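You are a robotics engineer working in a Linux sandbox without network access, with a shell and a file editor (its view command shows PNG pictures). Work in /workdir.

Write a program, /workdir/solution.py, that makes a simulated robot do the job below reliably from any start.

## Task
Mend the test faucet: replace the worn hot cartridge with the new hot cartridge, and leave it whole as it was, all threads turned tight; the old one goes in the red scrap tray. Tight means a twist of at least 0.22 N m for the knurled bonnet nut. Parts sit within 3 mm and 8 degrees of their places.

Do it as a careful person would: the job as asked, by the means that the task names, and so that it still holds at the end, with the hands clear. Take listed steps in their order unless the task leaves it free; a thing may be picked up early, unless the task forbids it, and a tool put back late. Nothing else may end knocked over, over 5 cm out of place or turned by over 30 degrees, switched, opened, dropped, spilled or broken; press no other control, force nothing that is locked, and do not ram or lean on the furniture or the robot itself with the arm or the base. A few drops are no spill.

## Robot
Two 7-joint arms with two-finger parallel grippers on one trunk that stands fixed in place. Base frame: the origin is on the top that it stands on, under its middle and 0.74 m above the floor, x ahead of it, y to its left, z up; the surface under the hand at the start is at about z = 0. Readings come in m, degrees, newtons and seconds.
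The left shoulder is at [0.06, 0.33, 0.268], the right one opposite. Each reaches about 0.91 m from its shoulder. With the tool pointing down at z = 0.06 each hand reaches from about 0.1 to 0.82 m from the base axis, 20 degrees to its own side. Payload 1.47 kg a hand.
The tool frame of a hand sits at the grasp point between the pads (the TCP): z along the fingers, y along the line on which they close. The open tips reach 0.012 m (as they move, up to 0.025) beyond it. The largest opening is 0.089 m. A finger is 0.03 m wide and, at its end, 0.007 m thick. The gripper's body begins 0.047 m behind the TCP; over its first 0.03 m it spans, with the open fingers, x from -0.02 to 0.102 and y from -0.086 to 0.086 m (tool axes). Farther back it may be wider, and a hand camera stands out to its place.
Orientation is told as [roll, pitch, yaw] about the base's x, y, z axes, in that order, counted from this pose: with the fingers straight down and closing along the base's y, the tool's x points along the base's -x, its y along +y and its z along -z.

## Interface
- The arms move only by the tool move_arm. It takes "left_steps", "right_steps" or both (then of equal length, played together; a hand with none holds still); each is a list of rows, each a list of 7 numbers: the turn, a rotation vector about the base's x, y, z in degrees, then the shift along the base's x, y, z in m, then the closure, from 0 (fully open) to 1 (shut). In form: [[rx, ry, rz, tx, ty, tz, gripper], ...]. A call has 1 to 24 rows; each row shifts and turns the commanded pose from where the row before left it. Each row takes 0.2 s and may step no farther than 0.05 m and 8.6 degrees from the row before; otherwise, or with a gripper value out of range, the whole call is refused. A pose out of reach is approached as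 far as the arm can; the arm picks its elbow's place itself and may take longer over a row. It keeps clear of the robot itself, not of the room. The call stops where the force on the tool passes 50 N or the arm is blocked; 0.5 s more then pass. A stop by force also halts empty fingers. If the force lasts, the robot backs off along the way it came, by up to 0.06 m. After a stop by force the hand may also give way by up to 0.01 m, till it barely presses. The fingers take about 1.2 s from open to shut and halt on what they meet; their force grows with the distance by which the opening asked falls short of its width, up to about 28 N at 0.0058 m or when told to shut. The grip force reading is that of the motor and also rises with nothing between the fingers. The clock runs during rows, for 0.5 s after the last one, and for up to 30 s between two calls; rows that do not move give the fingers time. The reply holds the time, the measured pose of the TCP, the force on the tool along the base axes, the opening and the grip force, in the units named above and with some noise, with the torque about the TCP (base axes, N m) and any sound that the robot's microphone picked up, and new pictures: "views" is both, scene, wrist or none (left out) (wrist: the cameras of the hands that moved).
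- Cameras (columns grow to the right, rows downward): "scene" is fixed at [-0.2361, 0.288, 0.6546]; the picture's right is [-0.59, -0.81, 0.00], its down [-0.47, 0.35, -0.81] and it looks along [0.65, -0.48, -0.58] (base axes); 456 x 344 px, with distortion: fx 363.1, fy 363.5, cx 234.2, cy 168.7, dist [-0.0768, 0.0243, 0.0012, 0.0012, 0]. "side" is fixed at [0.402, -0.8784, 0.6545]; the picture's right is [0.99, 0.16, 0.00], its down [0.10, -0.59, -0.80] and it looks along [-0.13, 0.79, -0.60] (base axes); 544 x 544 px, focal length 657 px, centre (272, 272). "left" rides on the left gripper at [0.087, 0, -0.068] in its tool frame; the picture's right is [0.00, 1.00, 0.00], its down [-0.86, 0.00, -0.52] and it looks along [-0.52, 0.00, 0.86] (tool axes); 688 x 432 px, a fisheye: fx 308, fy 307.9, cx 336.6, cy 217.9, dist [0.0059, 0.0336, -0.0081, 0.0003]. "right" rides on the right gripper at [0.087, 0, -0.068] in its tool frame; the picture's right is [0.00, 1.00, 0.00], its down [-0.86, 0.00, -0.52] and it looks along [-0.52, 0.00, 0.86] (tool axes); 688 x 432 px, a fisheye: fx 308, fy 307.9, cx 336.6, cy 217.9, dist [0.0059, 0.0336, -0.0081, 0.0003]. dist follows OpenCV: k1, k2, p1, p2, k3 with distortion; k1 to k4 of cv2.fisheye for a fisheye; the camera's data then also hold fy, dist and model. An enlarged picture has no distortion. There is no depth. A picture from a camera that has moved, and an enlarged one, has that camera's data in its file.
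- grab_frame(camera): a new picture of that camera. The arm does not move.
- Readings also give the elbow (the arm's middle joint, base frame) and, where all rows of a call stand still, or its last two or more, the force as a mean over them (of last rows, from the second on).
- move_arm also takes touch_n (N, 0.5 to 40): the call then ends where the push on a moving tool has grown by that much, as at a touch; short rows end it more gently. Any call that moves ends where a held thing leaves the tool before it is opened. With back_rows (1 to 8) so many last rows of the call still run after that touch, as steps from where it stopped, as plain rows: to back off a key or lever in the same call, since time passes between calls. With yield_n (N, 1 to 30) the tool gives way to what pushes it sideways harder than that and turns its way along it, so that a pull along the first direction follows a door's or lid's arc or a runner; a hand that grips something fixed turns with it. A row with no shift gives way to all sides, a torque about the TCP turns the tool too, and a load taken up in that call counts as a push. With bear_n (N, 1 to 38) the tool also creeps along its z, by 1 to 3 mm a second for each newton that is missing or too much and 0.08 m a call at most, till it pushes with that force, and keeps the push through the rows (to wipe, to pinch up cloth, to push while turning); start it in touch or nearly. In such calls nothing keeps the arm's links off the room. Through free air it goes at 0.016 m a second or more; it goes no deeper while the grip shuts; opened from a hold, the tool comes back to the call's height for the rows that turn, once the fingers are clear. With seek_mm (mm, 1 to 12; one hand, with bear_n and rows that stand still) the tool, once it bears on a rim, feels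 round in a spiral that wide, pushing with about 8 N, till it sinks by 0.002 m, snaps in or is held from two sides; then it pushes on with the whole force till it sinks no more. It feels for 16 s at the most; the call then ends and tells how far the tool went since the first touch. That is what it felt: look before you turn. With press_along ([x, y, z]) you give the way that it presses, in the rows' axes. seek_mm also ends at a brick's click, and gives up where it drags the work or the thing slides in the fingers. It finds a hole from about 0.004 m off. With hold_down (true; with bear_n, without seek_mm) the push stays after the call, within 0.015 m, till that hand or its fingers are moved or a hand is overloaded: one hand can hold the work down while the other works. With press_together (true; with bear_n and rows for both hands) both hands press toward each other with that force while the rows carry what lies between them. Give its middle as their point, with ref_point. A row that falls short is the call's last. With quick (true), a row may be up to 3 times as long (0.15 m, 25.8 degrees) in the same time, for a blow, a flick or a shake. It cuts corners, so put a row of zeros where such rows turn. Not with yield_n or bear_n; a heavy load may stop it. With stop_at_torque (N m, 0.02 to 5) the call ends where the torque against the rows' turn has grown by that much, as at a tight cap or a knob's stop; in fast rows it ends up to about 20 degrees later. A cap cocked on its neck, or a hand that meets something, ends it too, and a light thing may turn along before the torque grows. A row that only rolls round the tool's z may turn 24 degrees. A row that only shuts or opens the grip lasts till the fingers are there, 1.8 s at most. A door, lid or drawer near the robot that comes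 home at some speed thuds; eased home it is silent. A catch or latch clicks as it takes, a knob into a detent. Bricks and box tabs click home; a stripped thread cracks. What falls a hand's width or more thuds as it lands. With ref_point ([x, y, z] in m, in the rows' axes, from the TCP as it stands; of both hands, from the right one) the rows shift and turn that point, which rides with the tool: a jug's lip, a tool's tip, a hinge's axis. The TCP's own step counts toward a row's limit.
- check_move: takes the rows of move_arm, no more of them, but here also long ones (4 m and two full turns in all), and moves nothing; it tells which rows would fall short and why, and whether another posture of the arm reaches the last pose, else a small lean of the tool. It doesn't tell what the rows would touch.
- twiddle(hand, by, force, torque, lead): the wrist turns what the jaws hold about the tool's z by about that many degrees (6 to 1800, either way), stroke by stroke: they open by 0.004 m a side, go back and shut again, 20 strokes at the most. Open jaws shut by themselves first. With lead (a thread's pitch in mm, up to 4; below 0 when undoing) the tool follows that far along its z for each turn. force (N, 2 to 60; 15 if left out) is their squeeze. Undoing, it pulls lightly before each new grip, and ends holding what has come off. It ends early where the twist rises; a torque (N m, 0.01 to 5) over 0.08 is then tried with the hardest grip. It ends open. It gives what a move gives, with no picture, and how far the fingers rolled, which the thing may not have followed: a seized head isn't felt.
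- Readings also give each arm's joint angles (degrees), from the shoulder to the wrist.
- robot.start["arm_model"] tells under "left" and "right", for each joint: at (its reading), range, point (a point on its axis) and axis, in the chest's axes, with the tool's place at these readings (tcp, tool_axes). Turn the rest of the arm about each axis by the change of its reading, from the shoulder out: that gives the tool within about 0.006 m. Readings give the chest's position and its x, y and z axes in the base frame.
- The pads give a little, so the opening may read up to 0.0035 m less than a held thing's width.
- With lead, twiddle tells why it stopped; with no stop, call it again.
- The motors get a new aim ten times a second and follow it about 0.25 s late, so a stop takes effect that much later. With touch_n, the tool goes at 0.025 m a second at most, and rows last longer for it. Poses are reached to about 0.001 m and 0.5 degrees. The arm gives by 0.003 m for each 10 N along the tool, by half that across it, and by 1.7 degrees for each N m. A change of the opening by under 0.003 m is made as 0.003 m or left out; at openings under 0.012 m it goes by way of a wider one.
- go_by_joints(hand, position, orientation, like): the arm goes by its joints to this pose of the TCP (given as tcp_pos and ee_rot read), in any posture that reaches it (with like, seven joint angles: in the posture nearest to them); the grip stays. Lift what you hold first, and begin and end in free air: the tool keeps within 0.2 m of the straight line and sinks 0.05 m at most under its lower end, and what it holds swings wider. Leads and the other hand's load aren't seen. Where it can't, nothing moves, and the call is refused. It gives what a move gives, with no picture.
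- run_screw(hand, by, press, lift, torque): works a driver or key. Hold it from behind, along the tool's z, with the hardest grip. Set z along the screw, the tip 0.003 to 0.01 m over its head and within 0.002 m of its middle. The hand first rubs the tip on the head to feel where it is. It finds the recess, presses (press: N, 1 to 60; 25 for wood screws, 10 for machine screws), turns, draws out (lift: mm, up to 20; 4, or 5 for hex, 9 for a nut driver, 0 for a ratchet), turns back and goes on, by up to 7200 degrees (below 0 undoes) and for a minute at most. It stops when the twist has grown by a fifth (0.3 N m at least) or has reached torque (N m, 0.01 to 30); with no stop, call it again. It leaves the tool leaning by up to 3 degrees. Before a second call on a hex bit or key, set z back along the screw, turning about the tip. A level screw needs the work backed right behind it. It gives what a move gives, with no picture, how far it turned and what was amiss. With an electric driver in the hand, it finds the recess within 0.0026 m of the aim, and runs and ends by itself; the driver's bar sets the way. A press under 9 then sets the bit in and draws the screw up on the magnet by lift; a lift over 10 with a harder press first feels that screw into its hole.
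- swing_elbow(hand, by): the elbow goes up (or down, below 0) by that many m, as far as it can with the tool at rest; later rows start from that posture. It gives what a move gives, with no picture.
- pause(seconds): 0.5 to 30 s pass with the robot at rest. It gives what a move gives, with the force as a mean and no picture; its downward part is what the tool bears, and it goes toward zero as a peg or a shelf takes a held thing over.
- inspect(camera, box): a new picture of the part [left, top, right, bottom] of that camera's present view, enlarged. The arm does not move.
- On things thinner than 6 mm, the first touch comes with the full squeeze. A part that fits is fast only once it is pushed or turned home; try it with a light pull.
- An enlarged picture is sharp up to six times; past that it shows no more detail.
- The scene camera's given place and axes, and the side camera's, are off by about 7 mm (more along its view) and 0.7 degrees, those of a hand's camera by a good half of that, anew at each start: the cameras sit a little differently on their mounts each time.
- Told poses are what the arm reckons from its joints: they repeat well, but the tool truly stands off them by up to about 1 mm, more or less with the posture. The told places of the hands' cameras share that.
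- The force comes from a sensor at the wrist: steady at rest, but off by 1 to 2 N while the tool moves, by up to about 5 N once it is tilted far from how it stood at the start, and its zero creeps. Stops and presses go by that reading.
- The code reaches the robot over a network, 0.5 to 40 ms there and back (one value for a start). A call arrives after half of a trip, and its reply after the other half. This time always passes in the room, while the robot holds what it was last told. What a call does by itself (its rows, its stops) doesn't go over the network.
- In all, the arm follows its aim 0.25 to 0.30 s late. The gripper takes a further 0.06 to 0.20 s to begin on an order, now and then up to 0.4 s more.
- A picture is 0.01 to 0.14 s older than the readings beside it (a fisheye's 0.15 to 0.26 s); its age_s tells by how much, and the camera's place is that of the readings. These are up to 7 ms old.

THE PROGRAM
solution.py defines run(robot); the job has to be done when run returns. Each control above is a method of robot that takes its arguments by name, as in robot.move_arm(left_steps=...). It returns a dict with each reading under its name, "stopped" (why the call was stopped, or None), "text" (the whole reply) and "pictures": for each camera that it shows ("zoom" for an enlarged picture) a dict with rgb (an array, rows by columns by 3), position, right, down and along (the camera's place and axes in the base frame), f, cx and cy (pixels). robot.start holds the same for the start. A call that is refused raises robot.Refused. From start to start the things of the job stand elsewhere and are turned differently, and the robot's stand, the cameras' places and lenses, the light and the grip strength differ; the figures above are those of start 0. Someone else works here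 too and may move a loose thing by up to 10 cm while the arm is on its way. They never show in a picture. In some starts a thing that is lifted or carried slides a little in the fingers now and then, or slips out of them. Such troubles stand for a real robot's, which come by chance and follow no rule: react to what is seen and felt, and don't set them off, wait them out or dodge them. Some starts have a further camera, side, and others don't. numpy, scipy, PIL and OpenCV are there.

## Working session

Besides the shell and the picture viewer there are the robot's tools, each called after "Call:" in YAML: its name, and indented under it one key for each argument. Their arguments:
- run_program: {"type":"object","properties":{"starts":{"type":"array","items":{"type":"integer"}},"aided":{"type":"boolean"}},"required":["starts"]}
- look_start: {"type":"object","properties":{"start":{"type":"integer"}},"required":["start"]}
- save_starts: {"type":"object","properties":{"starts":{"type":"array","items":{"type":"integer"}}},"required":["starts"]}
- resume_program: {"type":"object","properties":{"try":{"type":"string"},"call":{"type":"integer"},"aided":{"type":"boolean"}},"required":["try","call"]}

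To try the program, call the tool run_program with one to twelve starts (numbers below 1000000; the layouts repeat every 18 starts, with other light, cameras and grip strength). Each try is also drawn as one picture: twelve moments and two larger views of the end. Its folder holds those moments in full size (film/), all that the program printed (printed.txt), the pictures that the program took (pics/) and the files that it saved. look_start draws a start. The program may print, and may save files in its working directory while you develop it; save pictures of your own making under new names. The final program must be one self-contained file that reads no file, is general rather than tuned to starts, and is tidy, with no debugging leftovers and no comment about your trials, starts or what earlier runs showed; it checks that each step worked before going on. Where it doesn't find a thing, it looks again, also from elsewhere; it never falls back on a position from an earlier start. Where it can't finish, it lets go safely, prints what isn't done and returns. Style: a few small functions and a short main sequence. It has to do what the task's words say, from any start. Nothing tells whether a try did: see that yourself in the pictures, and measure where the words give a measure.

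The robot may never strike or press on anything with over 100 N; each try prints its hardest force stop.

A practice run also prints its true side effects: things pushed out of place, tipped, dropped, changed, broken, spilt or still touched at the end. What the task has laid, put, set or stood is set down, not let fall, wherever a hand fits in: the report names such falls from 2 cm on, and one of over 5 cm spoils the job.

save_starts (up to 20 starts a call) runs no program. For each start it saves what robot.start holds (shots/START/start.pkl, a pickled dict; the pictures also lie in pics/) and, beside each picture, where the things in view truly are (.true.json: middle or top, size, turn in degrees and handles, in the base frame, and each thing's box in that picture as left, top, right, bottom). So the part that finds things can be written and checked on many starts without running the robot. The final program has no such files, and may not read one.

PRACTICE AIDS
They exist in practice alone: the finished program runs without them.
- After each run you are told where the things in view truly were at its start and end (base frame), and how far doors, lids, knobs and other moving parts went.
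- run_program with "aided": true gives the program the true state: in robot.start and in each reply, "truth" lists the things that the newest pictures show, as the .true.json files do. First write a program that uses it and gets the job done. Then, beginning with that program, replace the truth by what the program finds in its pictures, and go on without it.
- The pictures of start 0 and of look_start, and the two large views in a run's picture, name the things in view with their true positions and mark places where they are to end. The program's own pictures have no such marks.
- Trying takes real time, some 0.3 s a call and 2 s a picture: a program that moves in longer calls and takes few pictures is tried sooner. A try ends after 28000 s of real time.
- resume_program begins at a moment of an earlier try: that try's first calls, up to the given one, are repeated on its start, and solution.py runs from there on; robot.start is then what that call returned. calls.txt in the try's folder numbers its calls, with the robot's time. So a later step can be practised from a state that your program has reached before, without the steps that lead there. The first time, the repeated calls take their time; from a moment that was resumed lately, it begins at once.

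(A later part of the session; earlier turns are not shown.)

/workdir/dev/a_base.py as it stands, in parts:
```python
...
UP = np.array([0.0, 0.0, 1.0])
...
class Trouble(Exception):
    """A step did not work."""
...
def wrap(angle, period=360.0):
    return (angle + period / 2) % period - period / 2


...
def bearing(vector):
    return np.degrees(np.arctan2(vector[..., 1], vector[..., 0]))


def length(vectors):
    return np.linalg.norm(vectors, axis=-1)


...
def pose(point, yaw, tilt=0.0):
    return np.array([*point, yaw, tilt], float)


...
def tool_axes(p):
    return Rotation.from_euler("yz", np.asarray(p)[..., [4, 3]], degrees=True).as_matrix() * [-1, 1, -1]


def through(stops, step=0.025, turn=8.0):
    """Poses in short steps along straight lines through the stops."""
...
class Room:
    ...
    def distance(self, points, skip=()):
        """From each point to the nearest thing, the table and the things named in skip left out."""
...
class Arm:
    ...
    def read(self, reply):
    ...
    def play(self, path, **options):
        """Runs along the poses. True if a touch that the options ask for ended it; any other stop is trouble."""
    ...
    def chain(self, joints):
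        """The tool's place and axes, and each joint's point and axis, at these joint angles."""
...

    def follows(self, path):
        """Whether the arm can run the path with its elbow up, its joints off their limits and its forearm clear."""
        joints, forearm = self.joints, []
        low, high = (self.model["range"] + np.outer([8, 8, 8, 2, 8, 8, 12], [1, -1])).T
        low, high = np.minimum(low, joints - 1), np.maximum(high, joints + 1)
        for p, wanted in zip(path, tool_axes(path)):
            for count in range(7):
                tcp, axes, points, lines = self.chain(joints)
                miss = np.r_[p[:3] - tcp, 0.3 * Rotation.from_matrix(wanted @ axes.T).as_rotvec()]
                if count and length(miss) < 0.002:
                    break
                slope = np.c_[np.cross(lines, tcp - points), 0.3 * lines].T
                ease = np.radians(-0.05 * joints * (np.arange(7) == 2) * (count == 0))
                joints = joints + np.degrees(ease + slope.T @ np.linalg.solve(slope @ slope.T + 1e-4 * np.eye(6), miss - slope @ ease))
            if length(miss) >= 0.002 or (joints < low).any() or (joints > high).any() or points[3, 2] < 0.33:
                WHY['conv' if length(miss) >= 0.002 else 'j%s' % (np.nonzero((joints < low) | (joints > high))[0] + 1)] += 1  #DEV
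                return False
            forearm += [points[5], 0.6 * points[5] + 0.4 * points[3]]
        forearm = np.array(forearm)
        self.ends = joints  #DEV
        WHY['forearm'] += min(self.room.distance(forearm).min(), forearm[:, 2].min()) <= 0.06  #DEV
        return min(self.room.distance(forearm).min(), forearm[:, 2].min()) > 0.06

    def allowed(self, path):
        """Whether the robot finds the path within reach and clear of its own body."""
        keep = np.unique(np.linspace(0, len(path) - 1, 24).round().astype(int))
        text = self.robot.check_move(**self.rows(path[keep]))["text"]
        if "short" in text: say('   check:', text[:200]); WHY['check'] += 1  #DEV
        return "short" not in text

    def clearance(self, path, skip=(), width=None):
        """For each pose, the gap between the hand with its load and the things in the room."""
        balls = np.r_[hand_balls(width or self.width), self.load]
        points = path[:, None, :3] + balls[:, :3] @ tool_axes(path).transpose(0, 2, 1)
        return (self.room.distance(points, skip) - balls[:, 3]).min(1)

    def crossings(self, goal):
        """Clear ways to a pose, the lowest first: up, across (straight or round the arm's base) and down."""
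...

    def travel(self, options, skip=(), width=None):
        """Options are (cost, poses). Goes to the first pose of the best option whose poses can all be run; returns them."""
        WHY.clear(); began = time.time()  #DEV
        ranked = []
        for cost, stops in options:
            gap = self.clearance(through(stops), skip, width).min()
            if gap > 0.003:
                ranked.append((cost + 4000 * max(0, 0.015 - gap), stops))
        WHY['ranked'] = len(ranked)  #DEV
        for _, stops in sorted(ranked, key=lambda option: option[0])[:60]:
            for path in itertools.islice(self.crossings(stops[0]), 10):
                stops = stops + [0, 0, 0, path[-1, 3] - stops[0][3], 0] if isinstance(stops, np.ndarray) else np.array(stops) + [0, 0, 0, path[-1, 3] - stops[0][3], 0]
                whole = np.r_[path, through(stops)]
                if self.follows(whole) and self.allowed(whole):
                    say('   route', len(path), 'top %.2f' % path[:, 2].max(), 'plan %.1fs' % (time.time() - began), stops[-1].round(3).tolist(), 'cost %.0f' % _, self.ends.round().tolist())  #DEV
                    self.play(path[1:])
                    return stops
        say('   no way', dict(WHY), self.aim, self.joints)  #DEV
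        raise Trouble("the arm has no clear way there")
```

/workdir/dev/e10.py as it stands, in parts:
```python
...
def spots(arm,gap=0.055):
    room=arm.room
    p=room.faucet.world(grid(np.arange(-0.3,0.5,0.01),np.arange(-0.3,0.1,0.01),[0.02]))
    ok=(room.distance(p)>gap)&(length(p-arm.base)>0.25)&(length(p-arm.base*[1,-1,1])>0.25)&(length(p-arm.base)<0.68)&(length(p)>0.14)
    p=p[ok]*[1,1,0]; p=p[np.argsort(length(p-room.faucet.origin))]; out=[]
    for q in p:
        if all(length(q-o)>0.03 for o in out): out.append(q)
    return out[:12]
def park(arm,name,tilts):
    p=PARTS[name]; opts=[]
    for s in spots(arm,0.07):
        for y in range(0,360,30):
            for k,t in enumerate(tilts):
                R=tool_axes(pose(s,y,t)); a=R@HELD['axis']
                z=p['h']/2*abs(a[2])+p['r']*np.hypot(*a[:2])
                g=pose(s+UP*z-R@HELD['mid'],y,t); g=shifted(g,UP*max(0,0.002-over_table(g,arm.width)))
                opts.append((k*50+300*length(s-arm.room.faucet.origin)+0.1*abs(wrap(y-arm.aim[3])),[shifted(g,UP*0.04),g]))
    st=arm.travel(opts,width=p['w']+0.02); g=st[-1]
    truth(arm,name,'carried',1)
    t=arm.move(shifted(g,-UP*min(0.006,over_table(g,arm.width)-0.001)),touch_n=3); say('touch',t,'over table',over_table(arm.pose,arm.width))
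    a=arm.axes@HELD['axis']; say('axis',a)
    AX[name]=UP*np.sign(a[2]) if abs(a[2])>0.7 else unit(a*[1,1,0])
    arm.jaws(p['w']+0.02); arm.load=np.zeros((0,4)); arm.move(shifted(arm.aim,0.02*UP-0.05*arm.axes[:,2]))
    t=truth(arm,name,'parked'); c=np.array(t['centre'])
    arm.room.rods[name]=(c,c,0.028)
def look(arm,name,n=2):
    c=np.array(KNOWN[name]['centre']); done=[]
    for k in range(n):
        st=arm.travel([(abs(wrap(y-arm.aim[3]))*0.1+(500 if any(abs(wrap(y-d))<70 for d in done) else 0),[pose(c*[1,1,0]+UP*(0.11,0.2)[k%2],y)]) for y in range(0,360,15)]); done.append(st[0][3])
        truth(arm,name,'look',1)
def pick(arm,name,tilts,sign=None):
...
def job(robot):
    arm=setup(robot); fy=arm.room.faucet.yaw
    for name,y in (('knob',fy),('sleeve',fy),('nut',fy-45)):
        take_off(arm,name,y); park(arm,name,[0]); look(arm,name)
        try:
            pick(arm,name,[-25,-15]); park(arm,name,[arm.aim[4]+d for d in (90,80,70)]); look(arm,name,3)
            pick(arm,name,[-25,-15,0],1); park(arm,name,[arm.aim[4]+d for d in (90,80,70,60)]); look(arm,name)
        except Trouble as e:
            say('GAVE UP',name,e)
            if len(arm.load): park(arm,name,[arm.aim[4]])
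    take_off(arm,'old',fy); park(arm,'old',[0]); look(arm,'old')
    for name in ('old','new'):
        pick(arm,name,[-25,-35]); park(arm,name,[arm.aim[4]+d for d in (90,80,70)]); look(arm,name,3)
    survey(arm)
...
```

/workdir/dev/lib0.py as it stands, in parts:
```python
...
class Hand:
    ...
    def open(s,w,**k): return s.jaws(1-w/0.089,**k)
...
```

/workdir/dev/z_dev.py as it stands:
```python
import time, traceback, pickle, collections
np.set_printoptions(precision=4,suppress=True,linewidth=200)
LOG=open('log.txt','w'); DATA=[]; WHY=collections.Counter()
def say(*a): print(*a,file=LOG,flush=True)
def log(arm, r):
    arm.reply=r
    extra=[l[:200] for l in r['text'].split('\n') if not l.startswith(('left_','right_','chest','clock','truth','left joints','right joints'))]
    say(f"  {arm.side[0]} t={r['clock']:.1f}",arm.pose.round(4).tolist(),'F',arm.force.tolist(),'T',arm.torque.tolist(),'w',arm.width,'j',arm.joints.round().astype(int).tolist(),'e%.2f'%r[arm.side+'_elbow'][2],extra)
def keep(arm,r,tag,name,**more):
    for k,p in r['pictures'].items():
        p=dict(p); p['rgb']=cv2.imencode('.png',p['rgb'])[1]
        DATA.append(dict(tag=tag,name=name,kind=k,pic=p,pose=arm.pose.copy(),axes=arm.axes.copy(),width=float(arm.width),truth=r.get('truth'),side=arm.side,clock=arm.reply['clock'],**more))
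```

```bash
cd /workdir && python3 - <<'EOF'
s=open('dev/a_base.py').read()
a=s.index('    def follows(self, path):'); b=s.index('    def allowed(self, path):')
s=s[:a]+'''    def follows(self, path):
        """Whether the arm can run the path with its joints off their limits, its elbow up and its forearm clear."""
        joints, links = self.joints, []
        low, high = (self.model["range"] + np.outer([8, 8, 8, 2, 8, 8, 12], [1, -1])).T
        low, high = np.minimum(low, joints - 1), np.maximum(high, joints + 1)
        for p, wanted in zip(path, tool_axes(path)):
            for _ in range(7):
                tcp, axes, points, lines = self.chain(joints)
                miss = np.r_[p[:3] - tcp, 0.3 * Rotation.from_matrix(wanted @ axes.T).as_rotvec()]
                if length(miss) < 0.002:
                    break
                slope = np.c_[np.cross(lines, tcp - points), 0.3 * lines].T
                joints = joints + np.degrees(slope.T @ np.linalg.solve(slope @ slope.T + 1e-4 * np.eye(6), miss))
            if length(miss) >= 0.002 or (joints < low).any() or (joints > high).any():
                WHY['conv' if length(miss) >= 0.002 else 'j%s' % (np.nonzero((joints < low) | (joints > high))[0] + 1)] += 1  #DEV
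                return False
            links.append(np.linspace(points[5], points[3], 4))
        links = np.array(links)
        spare = np.minimum(self.room.distance(links) - 0.06, links[..., 2] - [0.12, 0.18, 0.24, 0.36]).min(1)
        self.ends = joints  #DEV
        WHY['forearm'] += int(spare.min() < min(0, spare[0] - 0.005))  #DEV
        return spare.min() >= min(0, spare[0] - 0.005)

    def strain(self, p):
        """How awkward a pose is for the arm: the wrist too near, too far or wound up."""
        wrist = (p[:3] - 0.27 * tool_axes(p)[:, 2] - self.base) * [1, 1, 0]
        twist = abs(wrap(p[3] - bearing(wrist) - 180))
        return 1000 * max(0, 0.26 - length(wrist), length(wrist) - 0.62) + max(0, twist + abs(p[4]) - 115)

'''+s[b:]
a=s.index('    def travel(self')
s=s[:a]+'''    def travel(self, options, skip=(), width=None):
        """Options are (cost, poses). Goes to the first pose of the best one that can be run to its end; returns its poses."""
        WHY.clear(); began = time.time()  #DEV
        if abs(self.joints[2]) > 25:
            self.read(self.robot.swing_elbow(hand=self.side, by=0.3))
        gaps = [self.clearance(through(stops), skip, width).min() for _, stops in options]
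        ranked = [(cost + 4000 * max(0, 0.015 - gap) + self.strain(stops[-1]) + 0.1 * abs(wrap(stops[0][3] - self.aim[3])), stops)
                  for (cost, stops), gap in zip(options, gaps) if gap > 0.003]
        WHY['ranked'] = len(ranked)  #DEV
        for _, stops in sorted(ranked, key=lambda option: option[0])[:60]:
            for path in itertools.islice(self.crossings(stops[0]), 10):
                stops = np.add(stops, [0, 0, 0, path[-1, 3] - stops[0][3], 0])
                whole = np.r_[path, through(stops)]
                if self.follows(whole) and self.allowed(whole):
                    say('   route', len(path), 'top %.2f' % path[:, 2].max(), 'plan %.1fs' % (time.time() - began), stops[-1].round(3).tolist(), 'cost %.0f' % _, self.ends.round().tolist())  #DEV
                    self.play(path[1:])
                    return stops
        say('   no way', dict(WHY), self.aim, self.joints)  #DEV
        raise Trouble("the arm has no clear way there")
'''
open('dev/a_base.py','w').write(s)
e=open('dev/e10.py').read()
e=e.replace("return out[:12]","return out[::2][:30]")
e=e.replace("pick(arm,name,[-25,-15]); park(arm,name,[arm.aim[4]+d for d in (90,80,70)]); look(arm,name,3)\n            pick(arm,name,[-25,-15,0],1); park(arm,name,[arm.aim[4]+d for d in (90,80,70,60)])","pick(arm,name,[-30,-20]); park(arm,name,[50,45]); look(arm,name,3)\n            pick(arm,name,[-30,-20,-10],1); park(arm,name,[arm.aim[4]+d for d in (60,50)])")
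e=e.replace("pick(arm,name,[-25,-35]); park(arm,name,[arm.aim[4]+d for d in (90,80,70)])","pick(arm,name,[-30,-20]); park(arm,name,[50,45])")
e=e.replace("[pose(c*[1,1,0]+UP*(0.11,0.2)[k%2],y)]) for y in range(0,360,15)]","[pose(c*[1,1,0]+UP*z,y)]) for z in ((0.11,0.2),(0.2,))[k%2] for y in range(0,360,15)]")
e=e.replace("AX[name]=UP*np.sign(a[2]) if abs(a[2])>0.7 else","AX[name]=UP*np.sign(a[2]) if abs(a[2])>0.6 else")
open('dev/e10.py','w').write(e)
EOF
cat dev/a_base.py dev/z_dev.py dev/e10.py > solution.py
```

```text
(no output)
```

Call:
run_program:
  starts: [38,36,41,47]
  aided: true

```text
start 38: the program ran to its end; ended at 548 s after 547 calls; force stops 0; side effects: none; picture: runs/016_start38/film.png
truly, at the start (base frame, m): hot cartridge middle [0.564, 0.25, 0.028], turned 35.0 degrees; trim sleeve middle [0.453, 0.212, 0.048], turned -135.0 degrees; trim sleeve middle [0.311, 0.071, 0.048], turned -135.0 degrees; hot knob middle [0.453, 0.212, 0.092], turned -135.0 degrees; cold knob middle [0.311, 0.071, 0.092], turned -135.0 degrees; red scrap tray top [0.141, -0.014, 0.004], turned -135.0 degrees; leaflet middle [0.561, 0.006, 0.133], turned -131.0 degrees
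truly, at the end (base frame, m): hot cartridge middle [0.545, 0.488, 0.01], turned -28.0 degrees; trim sleeve middle [0.602, 0.325, 0.018], turned 60.0 degrees; trim sleeve middle [0.311, 0.071, 0.048], turned -135.0 degrees; knurled bonnet nut middle [0.419, 0.434, 0.009], turned 60.0 degrees; hot knob middle [0.374, 0.285, 0.016], turned -74.0 degrees; cold knob middle [0.311, 0.071, 0.092], turned -135.0 degrees; worn hot cartridge middle [0.619, 0.42, 0.01], turned -117.0 degrees; red scrap tray top [0.141, -0.014, 0.004], turned -135.0 degrees; leaflet middle [0.561, 0.006, 0.133], turned -131.0 degrees; red scrap tray middle [0.141, -0.014, 0.011], turned -135.0 degrees
DONE

start 36: the program ran to its end; ended at 606 s after 559 calls; force stops 0; side effects: none; picture: runs/016_start36/film.png
truly, at the start (base frame, m): hot cartridge middle [0.15, 0.081, 0.028], turned 33.0 degrees; trim sleeve middle [0.283, -0.042, 0.048], turned -45.0 degrees; trim sleeve middle [0.424, -0.184, 0.048], turned -45.0 degrees; hot knob middle [0.283, -0.042, 0.092], turned -45.0 degrees; cold knob middle [0.424, -0.184, 0.092], turned -45.0 degrees; red scrap tray top [0.509, -0.353, 0.004], turned -45.0 degrees; leaflet middle [0.53, 0.108, 0.133], turned -51.0 degrees; red scrap tray middle [0.509, -0.353, 0.011], turned -45.0 degrees
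truly, at the end (base frame, m): hot cartridge middle [0.652, -0.288, 0.01], turned -29.0 degrees; trim sleeve middle [0.253, 0.1, 0.018], turned 63.0 degrees; trim sleeve middle [0.424, -0.184, 0.048], turned -45.0 degrees; knurled bonnet nut middle [0.364, -0.363, 0.009], turned 30.0 degrees; hot knob middle [0.154, -0.081, 0.016], turned 36.0 degrees; cold knob middle [0.424, -0.184, 0.092], turned -45.0 degrees; worn hot cartridge middle [0.572, -0.221, 0.01], turned -56.0 degrees; red scrap tray top [0.509, -0.353, 0.004], turned -45.0 degrees; leaflet middle [0.53, 0.108, 0.133], turned -51.0 degrees; red scrap tray middle [0.509, -0.353, 0.011], turned -45.0 degrees; faucet grease tin middle [0.184, 0.495, 0.02], turned -45.0 degrees
DONE

start 41: the program ran to its end; ended at 327 s after 303 calls; force stops 0; side effects: none; picture: runs/016_start41/film.png
truly, at the start (base frame, m): hot cartridge middle [0.031, -0.184, 0.028], turned 68.0 degrees; trim sleeve middle [0.27, -0.13, 0.048], turned -90.0 degrees; trim sleeve middle [0.27, -0.33, 0.048], turned -90.0 degrees; hot knob middle [0.27, -0.13, 0.092], turned -90.0 degrees; cold knob middle [0.27, -0.33, 0.092], turned -90.0 degrees; red scrap tray top [0.21, -0.51, 0.004], turned -90.0 degrees; leaflet middle [0.5, -0.362, 0.133], turned -94.0 degrees; red scrap tray middle [0.21, -0.51, 0.011], turned -90.0 degrees
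truly, at the end (base frame, m): hot cartridge middle [0.031, -0.184, 0.028], turned 68.0 degrees; trim sleeve middle [0.358, 0.074, 0.018], turned 6.0 degrees; trim sleeve middle [0.27, -0.33, 0.048], turned -90.0 degrees; knurled bonnet nut middle [0.27, -0.13, 0.055], turned -89.0 degrees; hot knob middle [0.284, 0.009, 0.016], turned -53.0 degrees; cold knob middle [0.27, -0.33, 0.092], turned -90.0 degrees; worn hot cartridge middle [0.27, -0.129, 0.062], turned -90.0 degrees; red scrap tray top [0.21, -0.51, 0.004], turned -90.0 degrees; leaflet middle [0.5, -0.362, 0.133], turned -94.0 degrees; red scrap tray middle [0.21, -0.51, 0.011], turned -90.0 degrees
FAILED stopped in row 8 (right hand): the held thing left the tool; the commanded pose is now the measured one

start 47: the program ran to its end; ended at 541 s after 538 calls; force stops 0; side effects: none; picture: runs/016_start47/film.png
truly, at the start (base frame, m): hot cartridge middle [0.503, 0.462, 0.028], turned 55.0 degrees; trim sleeve middle [0.453, 0.212, 0.048], turned -135.0 degrees; trim sleeve middle [0.311, 0.071, 0.048], turned -135.0 degrees; hot knob middle [0.453, 0.212, 0.092], turned -135.0 degrees; cold knob middle [0.311, 0.071, 0.092], turned -135.0 degrees; red scrap tray top [0.141, -0.014, 0.004], turned -135.0 degrees; leaflet middle [0.573, -0.053, 0.133], turned -132.0 degrees
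truly, at the end (base frame, m): hot cartridge middle [0.545, 0.487, 0.01], turned -27.0 degrees; trim sleeve middle [0.647, 0.281, 0.018], turned 89.0 degrees; trim sleeve middle [0.311, 0.071, 0.048], turned -135.0 degrees; knurled bonnet nut middle [0.618, 0.375, 0.009], turned 29.0 degrees; hot knob middle [0.549, 0.272, 0.016], turned -112.0 degrees; cold knob middle [0.311, 0.071, 0.092], turned -135.0 degrees; worn hot cartridge middle [0.418, 0.432, 0.01], turned -116.0 degrees; red scrap tray top [0.141, -0.014, 0.004], turned -135.0 degrees; leaflet middle [0.573, -0.053, 0.133], turned -132.0 degrees; red scrap tray middle [0.141, -0.014, 0.011], turned -135.0 degrees
DONE
```

```bash
cd /workdir && ls && ls dev && cat dev/a_base.py
```

```text
dev
mont.py
pics
runs
shots
solution.py
start0
summ.py
view
a_base.py
cam.py
data.py
e1.py
e10.py
e2.py
e3.py
e4.py
e5.py
e6.py
e7.py
e8.py
e9.py
lib0.py
m1.py
m2.py
mock.py
p1.py
p2.py
z_dev.py
"""Mends the test faucet: strips the hot valve, scraps the worn cartridge, and rebuilds the valve round the new one.

A hand pose is (x, y, z, yaw, tilt), the tilt being about the level line on which the jaws close.
The faucet's frame stands under the hot valve, with u toward the cold valve and v toward the leaflet.
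"""
import itertools

import cv2
import numpy as np
from scipy.optimize import least_squares
from scipy.spatial.transform import Rotation

UP = np.array([0.0, 0.0, 1.0])
OPEN = 0.089


class Trouble(Exception):
    """A step did not work."""


# ---------------------------------------------------------------- geometry

def wrap(angle, period=360.0):
    return (angle + period / 2) % period - period / 2


def heading(angle):
    angle = np.radians(angle)
    return np.stack([np.cos(angle), np.sin(angle), np.zeros_like(angle)], -1)


def bearing(vector):
    return np.degrees(np.arctan2(vector[..., 1], vector[..., 0]))


def length(vectors):
    return np.linalg.norm(vectors, axis=-1)


def unit(vectors):
    return vectors / (length(vectors)[..., None] + 1e-12)


def grid(*ranges):
    return np.stack(np.meshgrid(*ranges, indexing="ij"), -1).reshape(-1, len(ranges))


def pose(point, yaw, tilt=0.0):
    return np.array([*point, yaw, tilt], float)


def shifted(p, shift):
    return p + np.r_[shift, 0, 0]


def tool_axes(p):
    return Rotation.from_euler("yz", np.asarray(p)[..., [4, 3]], degrees=True).as_matrix() * [-1, 1, -1]


def through(stops, step=0.025, turn=8.0):
    """Poses in short steps along straight lines through the stops."""
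    path = [stops[0]]
    for a, b in zip(stops, stops[1:]):
        count = int(np.ceil(max(length((b - a)[:3]) / step, length((b - a)[3:]) / turn) - 1e-6))
        path += list(np.linspace(a, b, count + 1)[1:])


def rod_distance(points, a, b, radius):
    a, along = np.asarray(a), np.subtract(b, a)
    share = np.clip((points - a) @ along / (along @ along + 1e-12), 0, 1)
    return length(points - a - share[..., None] * along) - radius


def box_distance(points, middle, half):
    beyond = np.abs(points - middle) - half
    return length(np.maximum(beyond, 0)) + np.minimum(beyond.max(-1), 0)


class Frame:
    """An upright frame on the table."""

    def __init__(self, origin, yaw):
        self.origin, self.yaw = np.array([origin[0], origin[1], 0.0]), yaw
        self.axes = np.array([heading(yaw), heading(yaw + 90), UP])

    def world(self, points):
        return self.origin + np.asarray(points) @ self.axes

    def local(self, points):
        return (points - self.origin) @ self.axes.T


# ---------------------------------------------------------------- the room and the arms

BOARD = ((0.1, 0.003, 0.0), (0.163, 0.053, 0.03))
TRAY = ((0.0, 0.0, 0.0), (0.06, 0.045, 0.022))
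SPOUT = [(0.1, 0.012, 0.03), (0.1, 0.012, 0.11), (0.1, -0.005, 0.136), (0.1, -0.07, 0.149), (0.1, -0.096, 0.115)]
FAUCET_RODS = [((0.2, 0, 0), (0.2, 0, 0.095), 0.027), ((0.1, 0.012, 0), (0.1, 0.012, 0.035), 0.023),
               *[(a, b, 0.013) for a, b in zip(SPOUT, SPOUT[1:])]]
ROBOT_RODS = [((0, 0, 0), (0, 0, 0.06), 0.055), ((0.045, 0, 0.1), (-0.07, 0, 0.1), 0.035),
              ((-0.01, 0, 0.1), (-0.2, 0, 0.9), 0.03), *[((0.06, y, 0), (0.06, y, 0.3), 0.055) for y in (0.33, -0.33)]]
WALL = 0.42


class Room:
    """What is known to stand on the table."""

    def __init__(self):
        self.faucet = self.leaflet = self.tray = None
        self.rods = {}

    def distance(self, points, skip=()):
        """From each point to the nearest thing, the table and the things named in skip left out."""
        found = [rod_distance(points, *rod) for rod in ROBOT_RODS]
        found += [rod_distance(points, *rod) for name, rod in self.rods.items() if name not in skip]
        if self.faucet:
            local = self.faucet.local(points)
            found += [WALL - local[..., 1]] + [rod_distance(local, *rod) for rod in FAUCET_RODS]
            found += [box_distance(local, *BOARD)] * ("board" not in skip)
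        if self.leaflet:
            u, v, z = np.moveaxis(self.leaflet.local(points), -1, 0)
            found.append(np.max([np.abs(u) - 0.21, z - 0.265, 0.5 * z - 0.866 * v, v - 0.195], 0))
        if self.tray and "tray" not in skip:
            found.append(box_distance(self.tray.local(points), *TRAY))
        return np.min(found, 0)


def tip_reach(width):
    return np.interp(width, [0, 0.02, 0.043, 0.055, 0.07, OPEN], [0.0247, 0.0253, 0.024, 0.0222, 0.0189, 0.0126])


def hand_balls(width):
    """The hand and its camera as balls (x, y, z, radius) in the tool frame."""
    y, z = width / 2, tip_reach(width)
    side = [(x, y + 0.004, z - 0.005, 0.005) for x in (-0.01, 0, 0.01)]
    side += [(x, y + 0.007, z - back, 0.009) for x in (-0.007, 0.007) for back in (0.018, 0.033)]
    side += [(0, y + 0.016, z - 0.05, 0.014), (0, y + 0.03, z - 0.072, 0.014),
             (0, 0.028, -0.073, 0.027), (0, 0.015, -0.115, 0.042)]
    middle = [(0, 0, -0.073, 0.027), (0, 0, -0.165, 0.045), (0, 0, -0.22, 0.055), (0.092, 0, -0.078, 0.026),
              (0.06, 0, -0.105, 0.016), (-0.044, 0, -0.095, 0.024), (-0.044, 0, -0.12, 0.024)]
    return np.r_[side, np.multiply(side, [1, -1, 1, 1]), middle]


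def over_table(p, width):
    """How high the lowest point of the hand is at this pose."""
    balls = hand_balls(width)
    return np.min(p[2] + balls[:, :3] @ tool_axes(p)[2] - balls[:, 3])


class Arm:
    """One arm: its readings, its plain moves, and its ways round the things in the room."""

    def __init__(self, robot, side, room):
        self.robot, self.side, self.room = robot, side, room
        self.model = {name: np.array(value, float) for name, value in robot.start["arm_model"][side].items()}
        self.chest = np.array(robot.start["chest position"])
        self.base = (self.chest + self.model["point"][0]) * [1, 1, 0]
        self.closure, self.load = 0.0, np.zeros((0, 4))
        self.read(robot.start)
        self.aim = self.pose

    def read(self, reply):
        names = "joint angles", "width", "wrist_force", "ft_torque", "tcp_pos", "ee_rot"
        self.joints, self.width, self.force, self.torque, point, angles = (np.array(reply[f"{self.side}_{n}"]) for n in names)
        self.axes = Rotation.from_euler("xyz", angles, degrees=True).as_matrix() * [-1, 1, -1]
        yaw = bearing(self.axes[:, 1]) - 90
        self.pose = pose(point, yaw, np.degrees(np.arctan2(-self.axes[:, 2] @ heading(yaw), -self.axes[2, 2])))
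        self.text = reply["text"]
        log(self, reply)  #DEV

    def rows(self, path):
        poses = np.r_[[self.aim], path]
        axes = tool_axes(poses)
        turns = Rotation.from_matrix(axes[1:] @ axes[:-1].transpose(0, 2, 1)).as_rotvec(degrees=True)
        return {self.side + "_steps": np.c_[turns, np.diff(poses[:, :3], axis=0), np.full(len(path), self.closure)].tolist()}

    def play(self, path, **options):
        """Runs along the poses. True if a touch that the options ask for ended it; any other stop is trouble."""
        for first in range(0, len(path), 24):
            part = path[first:first + 24]
            reply = self.robot.move_arm(**self.rows(part), **options)
            self.read(reply)
            why = reply["stopped"] or ("out of reach" if "out of reach" in self.text else None)
            self.aim = self.pose if why or "bear_n" in options else part[-1]
            if why and ("was asked" in why or "torque" in why or "seek_mm" in options) and "left the tool" not in why:
                return True
            if why:
                raise Trouble(why)
        return False

    def move(self, goal, step=0.02, turn=8.0, **options):
        goal = pose(goal[:3], self.aim[3] + wrap(goal[3] - self.aim[3]), goal[4])
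        return self.play(through([self.aim, goal], step, turn)[1:], **options)

    def stay(self, rows=2, **options):
        return self.play(np.array([self.aim] * rows), **options)

    def jaws(self, width):
        self.closure = 1 - min(width, OPEN) / OPEN
        self.stay()

    def chain(self, joints):
        """The tool's place and axes, and each joint's point and axis, at these joint angles."""
        model = self.model
        turns = Rotation.from_rotvec(model["axis"] * (joints - model["at"])[:, None], degrees=True).as_matrix()
        axes, shift, points, lines = np.eye(3), self.chest, [], []
        for point, line, turn in zip(model["point"], model["axis"], turns):
            points.append(axes @ point + shift)
            lines.append(axes @ line)
            axes = axes @ turn
            shift = points[-1] - axes @ point
        return axes @ model["tcp"] + shift, axes @ model["tool_axes"].T, np.array(points), np.array(lines)

    def follows(self, path):
        """Whether the arm can run the path with its joints off their limits, its elbow up and its forearm clear."""
        joints, links = self.joints, []
        low, high = (self.model["range"] + np.outer([8, 8, 8, 2, 8, 8, 12], [1, -1])).T
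        low, high = np.minimum(low, joints - 1), np.maximum(high, joints + 1)
        for p, wanted in zip(path, tool_axes(path)):
            for _ in range(7):
                tcp, axes, points, lines = self.chain(joints)
                miss = np.r_[p[:3] - tcp, 0.3 * Rotation.from_matrix(wanted @ axes.T).as_rotvec()]
                if length(miss) < 0.002:
                    break
                slope = np.c_[np.cross(lines, tcp - points), 0.3 * lines].T
                joints = joints + np.degrees(slope.T @ np.linalg.solve(slope @ slope.T + 1e-4 * np.eye(6), miss))
            if length(miss) >= 0.002 or (joints < low).any() or (joints > high).any():
                WHY['conv' if length(miss) >= 0.002 else 'j%s' % (np.nonzero((joints < low) | (joints > high))[0] + 1)] += 1  #DEV
                return False
            links.append(np.linspace(points[5], points[3], 4))
        links = np.array(links)
        spare = np.minimum(self.room.distance(links) - 0.06, links[..., 2] - [0.12, 0.18, 0.24, 0.36]).min(1)
        self.ends = joints  #DEV
        WHY['forearm'] += int(spare.min() < min(0, spare[0] - 0.005))  #DEV
        return spare.min() >= min(0, spare[0] - 0.005)

    def strain(self, p):
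        """How awkward a pose is for the arm: the wrist too near, too far or wound up."""
        wrist = (p[:3] - 0.27 * tool_axes(p)[:, 2] - self.base) * [1, 1, 0]
        twist = abs(wrap(p[3] - bearing(wrist) - 180))
        return 1000 * max(0, 0.26 - length(wrist), length(wrist) - 0.62) + max(0, twist + abs(p[4]) - 115)

    def allowed(self, path):
        """Whether the robot finds the path within reach and clear of its own body."""
        keep = np.unique(np.linspace(0, len(path) - 1, 24).round().astype(int))
        text = self.robot.check_move(**self.rows(path[keep]))["text"]
        if "short" in text: say('   check:', text[:200]); WHY['check'] += 1  #DEV
        return "short" not in text

    def clearance(self, path, skip=(), width=None):
        """For each pose, the gap between the hand with its load and the things in the room."""
        balls = np.r_[hand_balls(width or self.width), self.load]
        points = path[:, None, :3] + balls[:, :3] @ tool_axes(path).transpose(0, 2, 1)
        return (self.room.distance(points, skip) - balls[:, 3]).min(1)

    def crossings(self, goal):
        """Clear ways to a pose, the lowest first: up, across (straight or round the arm's base) and down."""
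        start, top = self.aim, max(self.aim[2], goal[2])
        turn = wrap(goal[3] - start[3])
        spokes = np.array([start[:3], goal[:3]]) - self.base
        first, last = bearing(spokes)
        bow = self.base + heading(first + wrap(last - first) / 2) * max(*length(spokes[:, :2]), 0.3)
        heights = [top] + [h for h in (0.12, 0.16, 0.2, 0.24, 0.3, 0.36) if h > top + 0.01]
        for height, spin, bowed in itertools.product(heights, (turn, turn - np.copysign(360, turn)), (0, 1)):
            a, b = pose([*start[:2], height], *start[3:]), pose([*goal[:2], height], start[3] + spin, goal[4])
            path = through([start, a, *[pose([*bow[:2], height], *(a + b)[3:] / 2)] * bowed, b, pose(goal[:3], *b[3:])])
            gaps = self.clearance(path)
            needed = [gaps[end] - 0.002 + 0.15 * length(path[:, :3] - path[end, :3]) for end in (0, -1)]
            if (gaps >= np.minimum(0.02, np.minimum(*needed))).all() and min(over_table(p, self.width) for p in path) > 0.005:
                yield path

    def travel(self, options, skip=(), width=None):
        """Options are (cost, poses). Goes to the first pose of the best one that can be run to its end; returns its poses."""
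        WHY.clear(); began = time.time()  #DEV
        if abs(self.joints[2]) > 25:
            self.read(self.robot.swing_elbow(hand=self.side, by=0.3))
        gaps = [self.clearance(through(stops), skip, width).min() for _, stops in options]
        ranked = [(cost + 4000 * max(0, 0.015 - gap) + self.strain(stops[-1]) + 0.1 * abs(wrap(stops[0][3] - self.aim[3])), stops)
                  for (cost, stops), gap in zip(options, gaps) if gap > 0.003]
        WHY['ranked'] = len(ranked)  #DEV
        for _, stops in sorted(ranked, key=lambda option: option[0])[:60]:
            for path in itertools.islice(self.crossings(stops[0]), 10):
                stops = np.add(stops, [0, 0, 0, path[-1, 3] - stops[0][3], 0])
                whole = np.r_[path, through(stops)]
                if self.follows(whole) and self.allowed(whole):
                    say('   route', len(path), 'top %.2f' % path[:, 2].max(), 'plan %.1fs' % (time.time() - began), stops[-1].round(3).tolist(), 'cost %.0f' % _, self.ends.round().tolist())  #DEV
                    self.play(path[1:])
                    return stops
        say('   no way', dict(WHY), self.aim, self.joints)  #DEV
        raise Trouble("the arm has no clear way there")
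```

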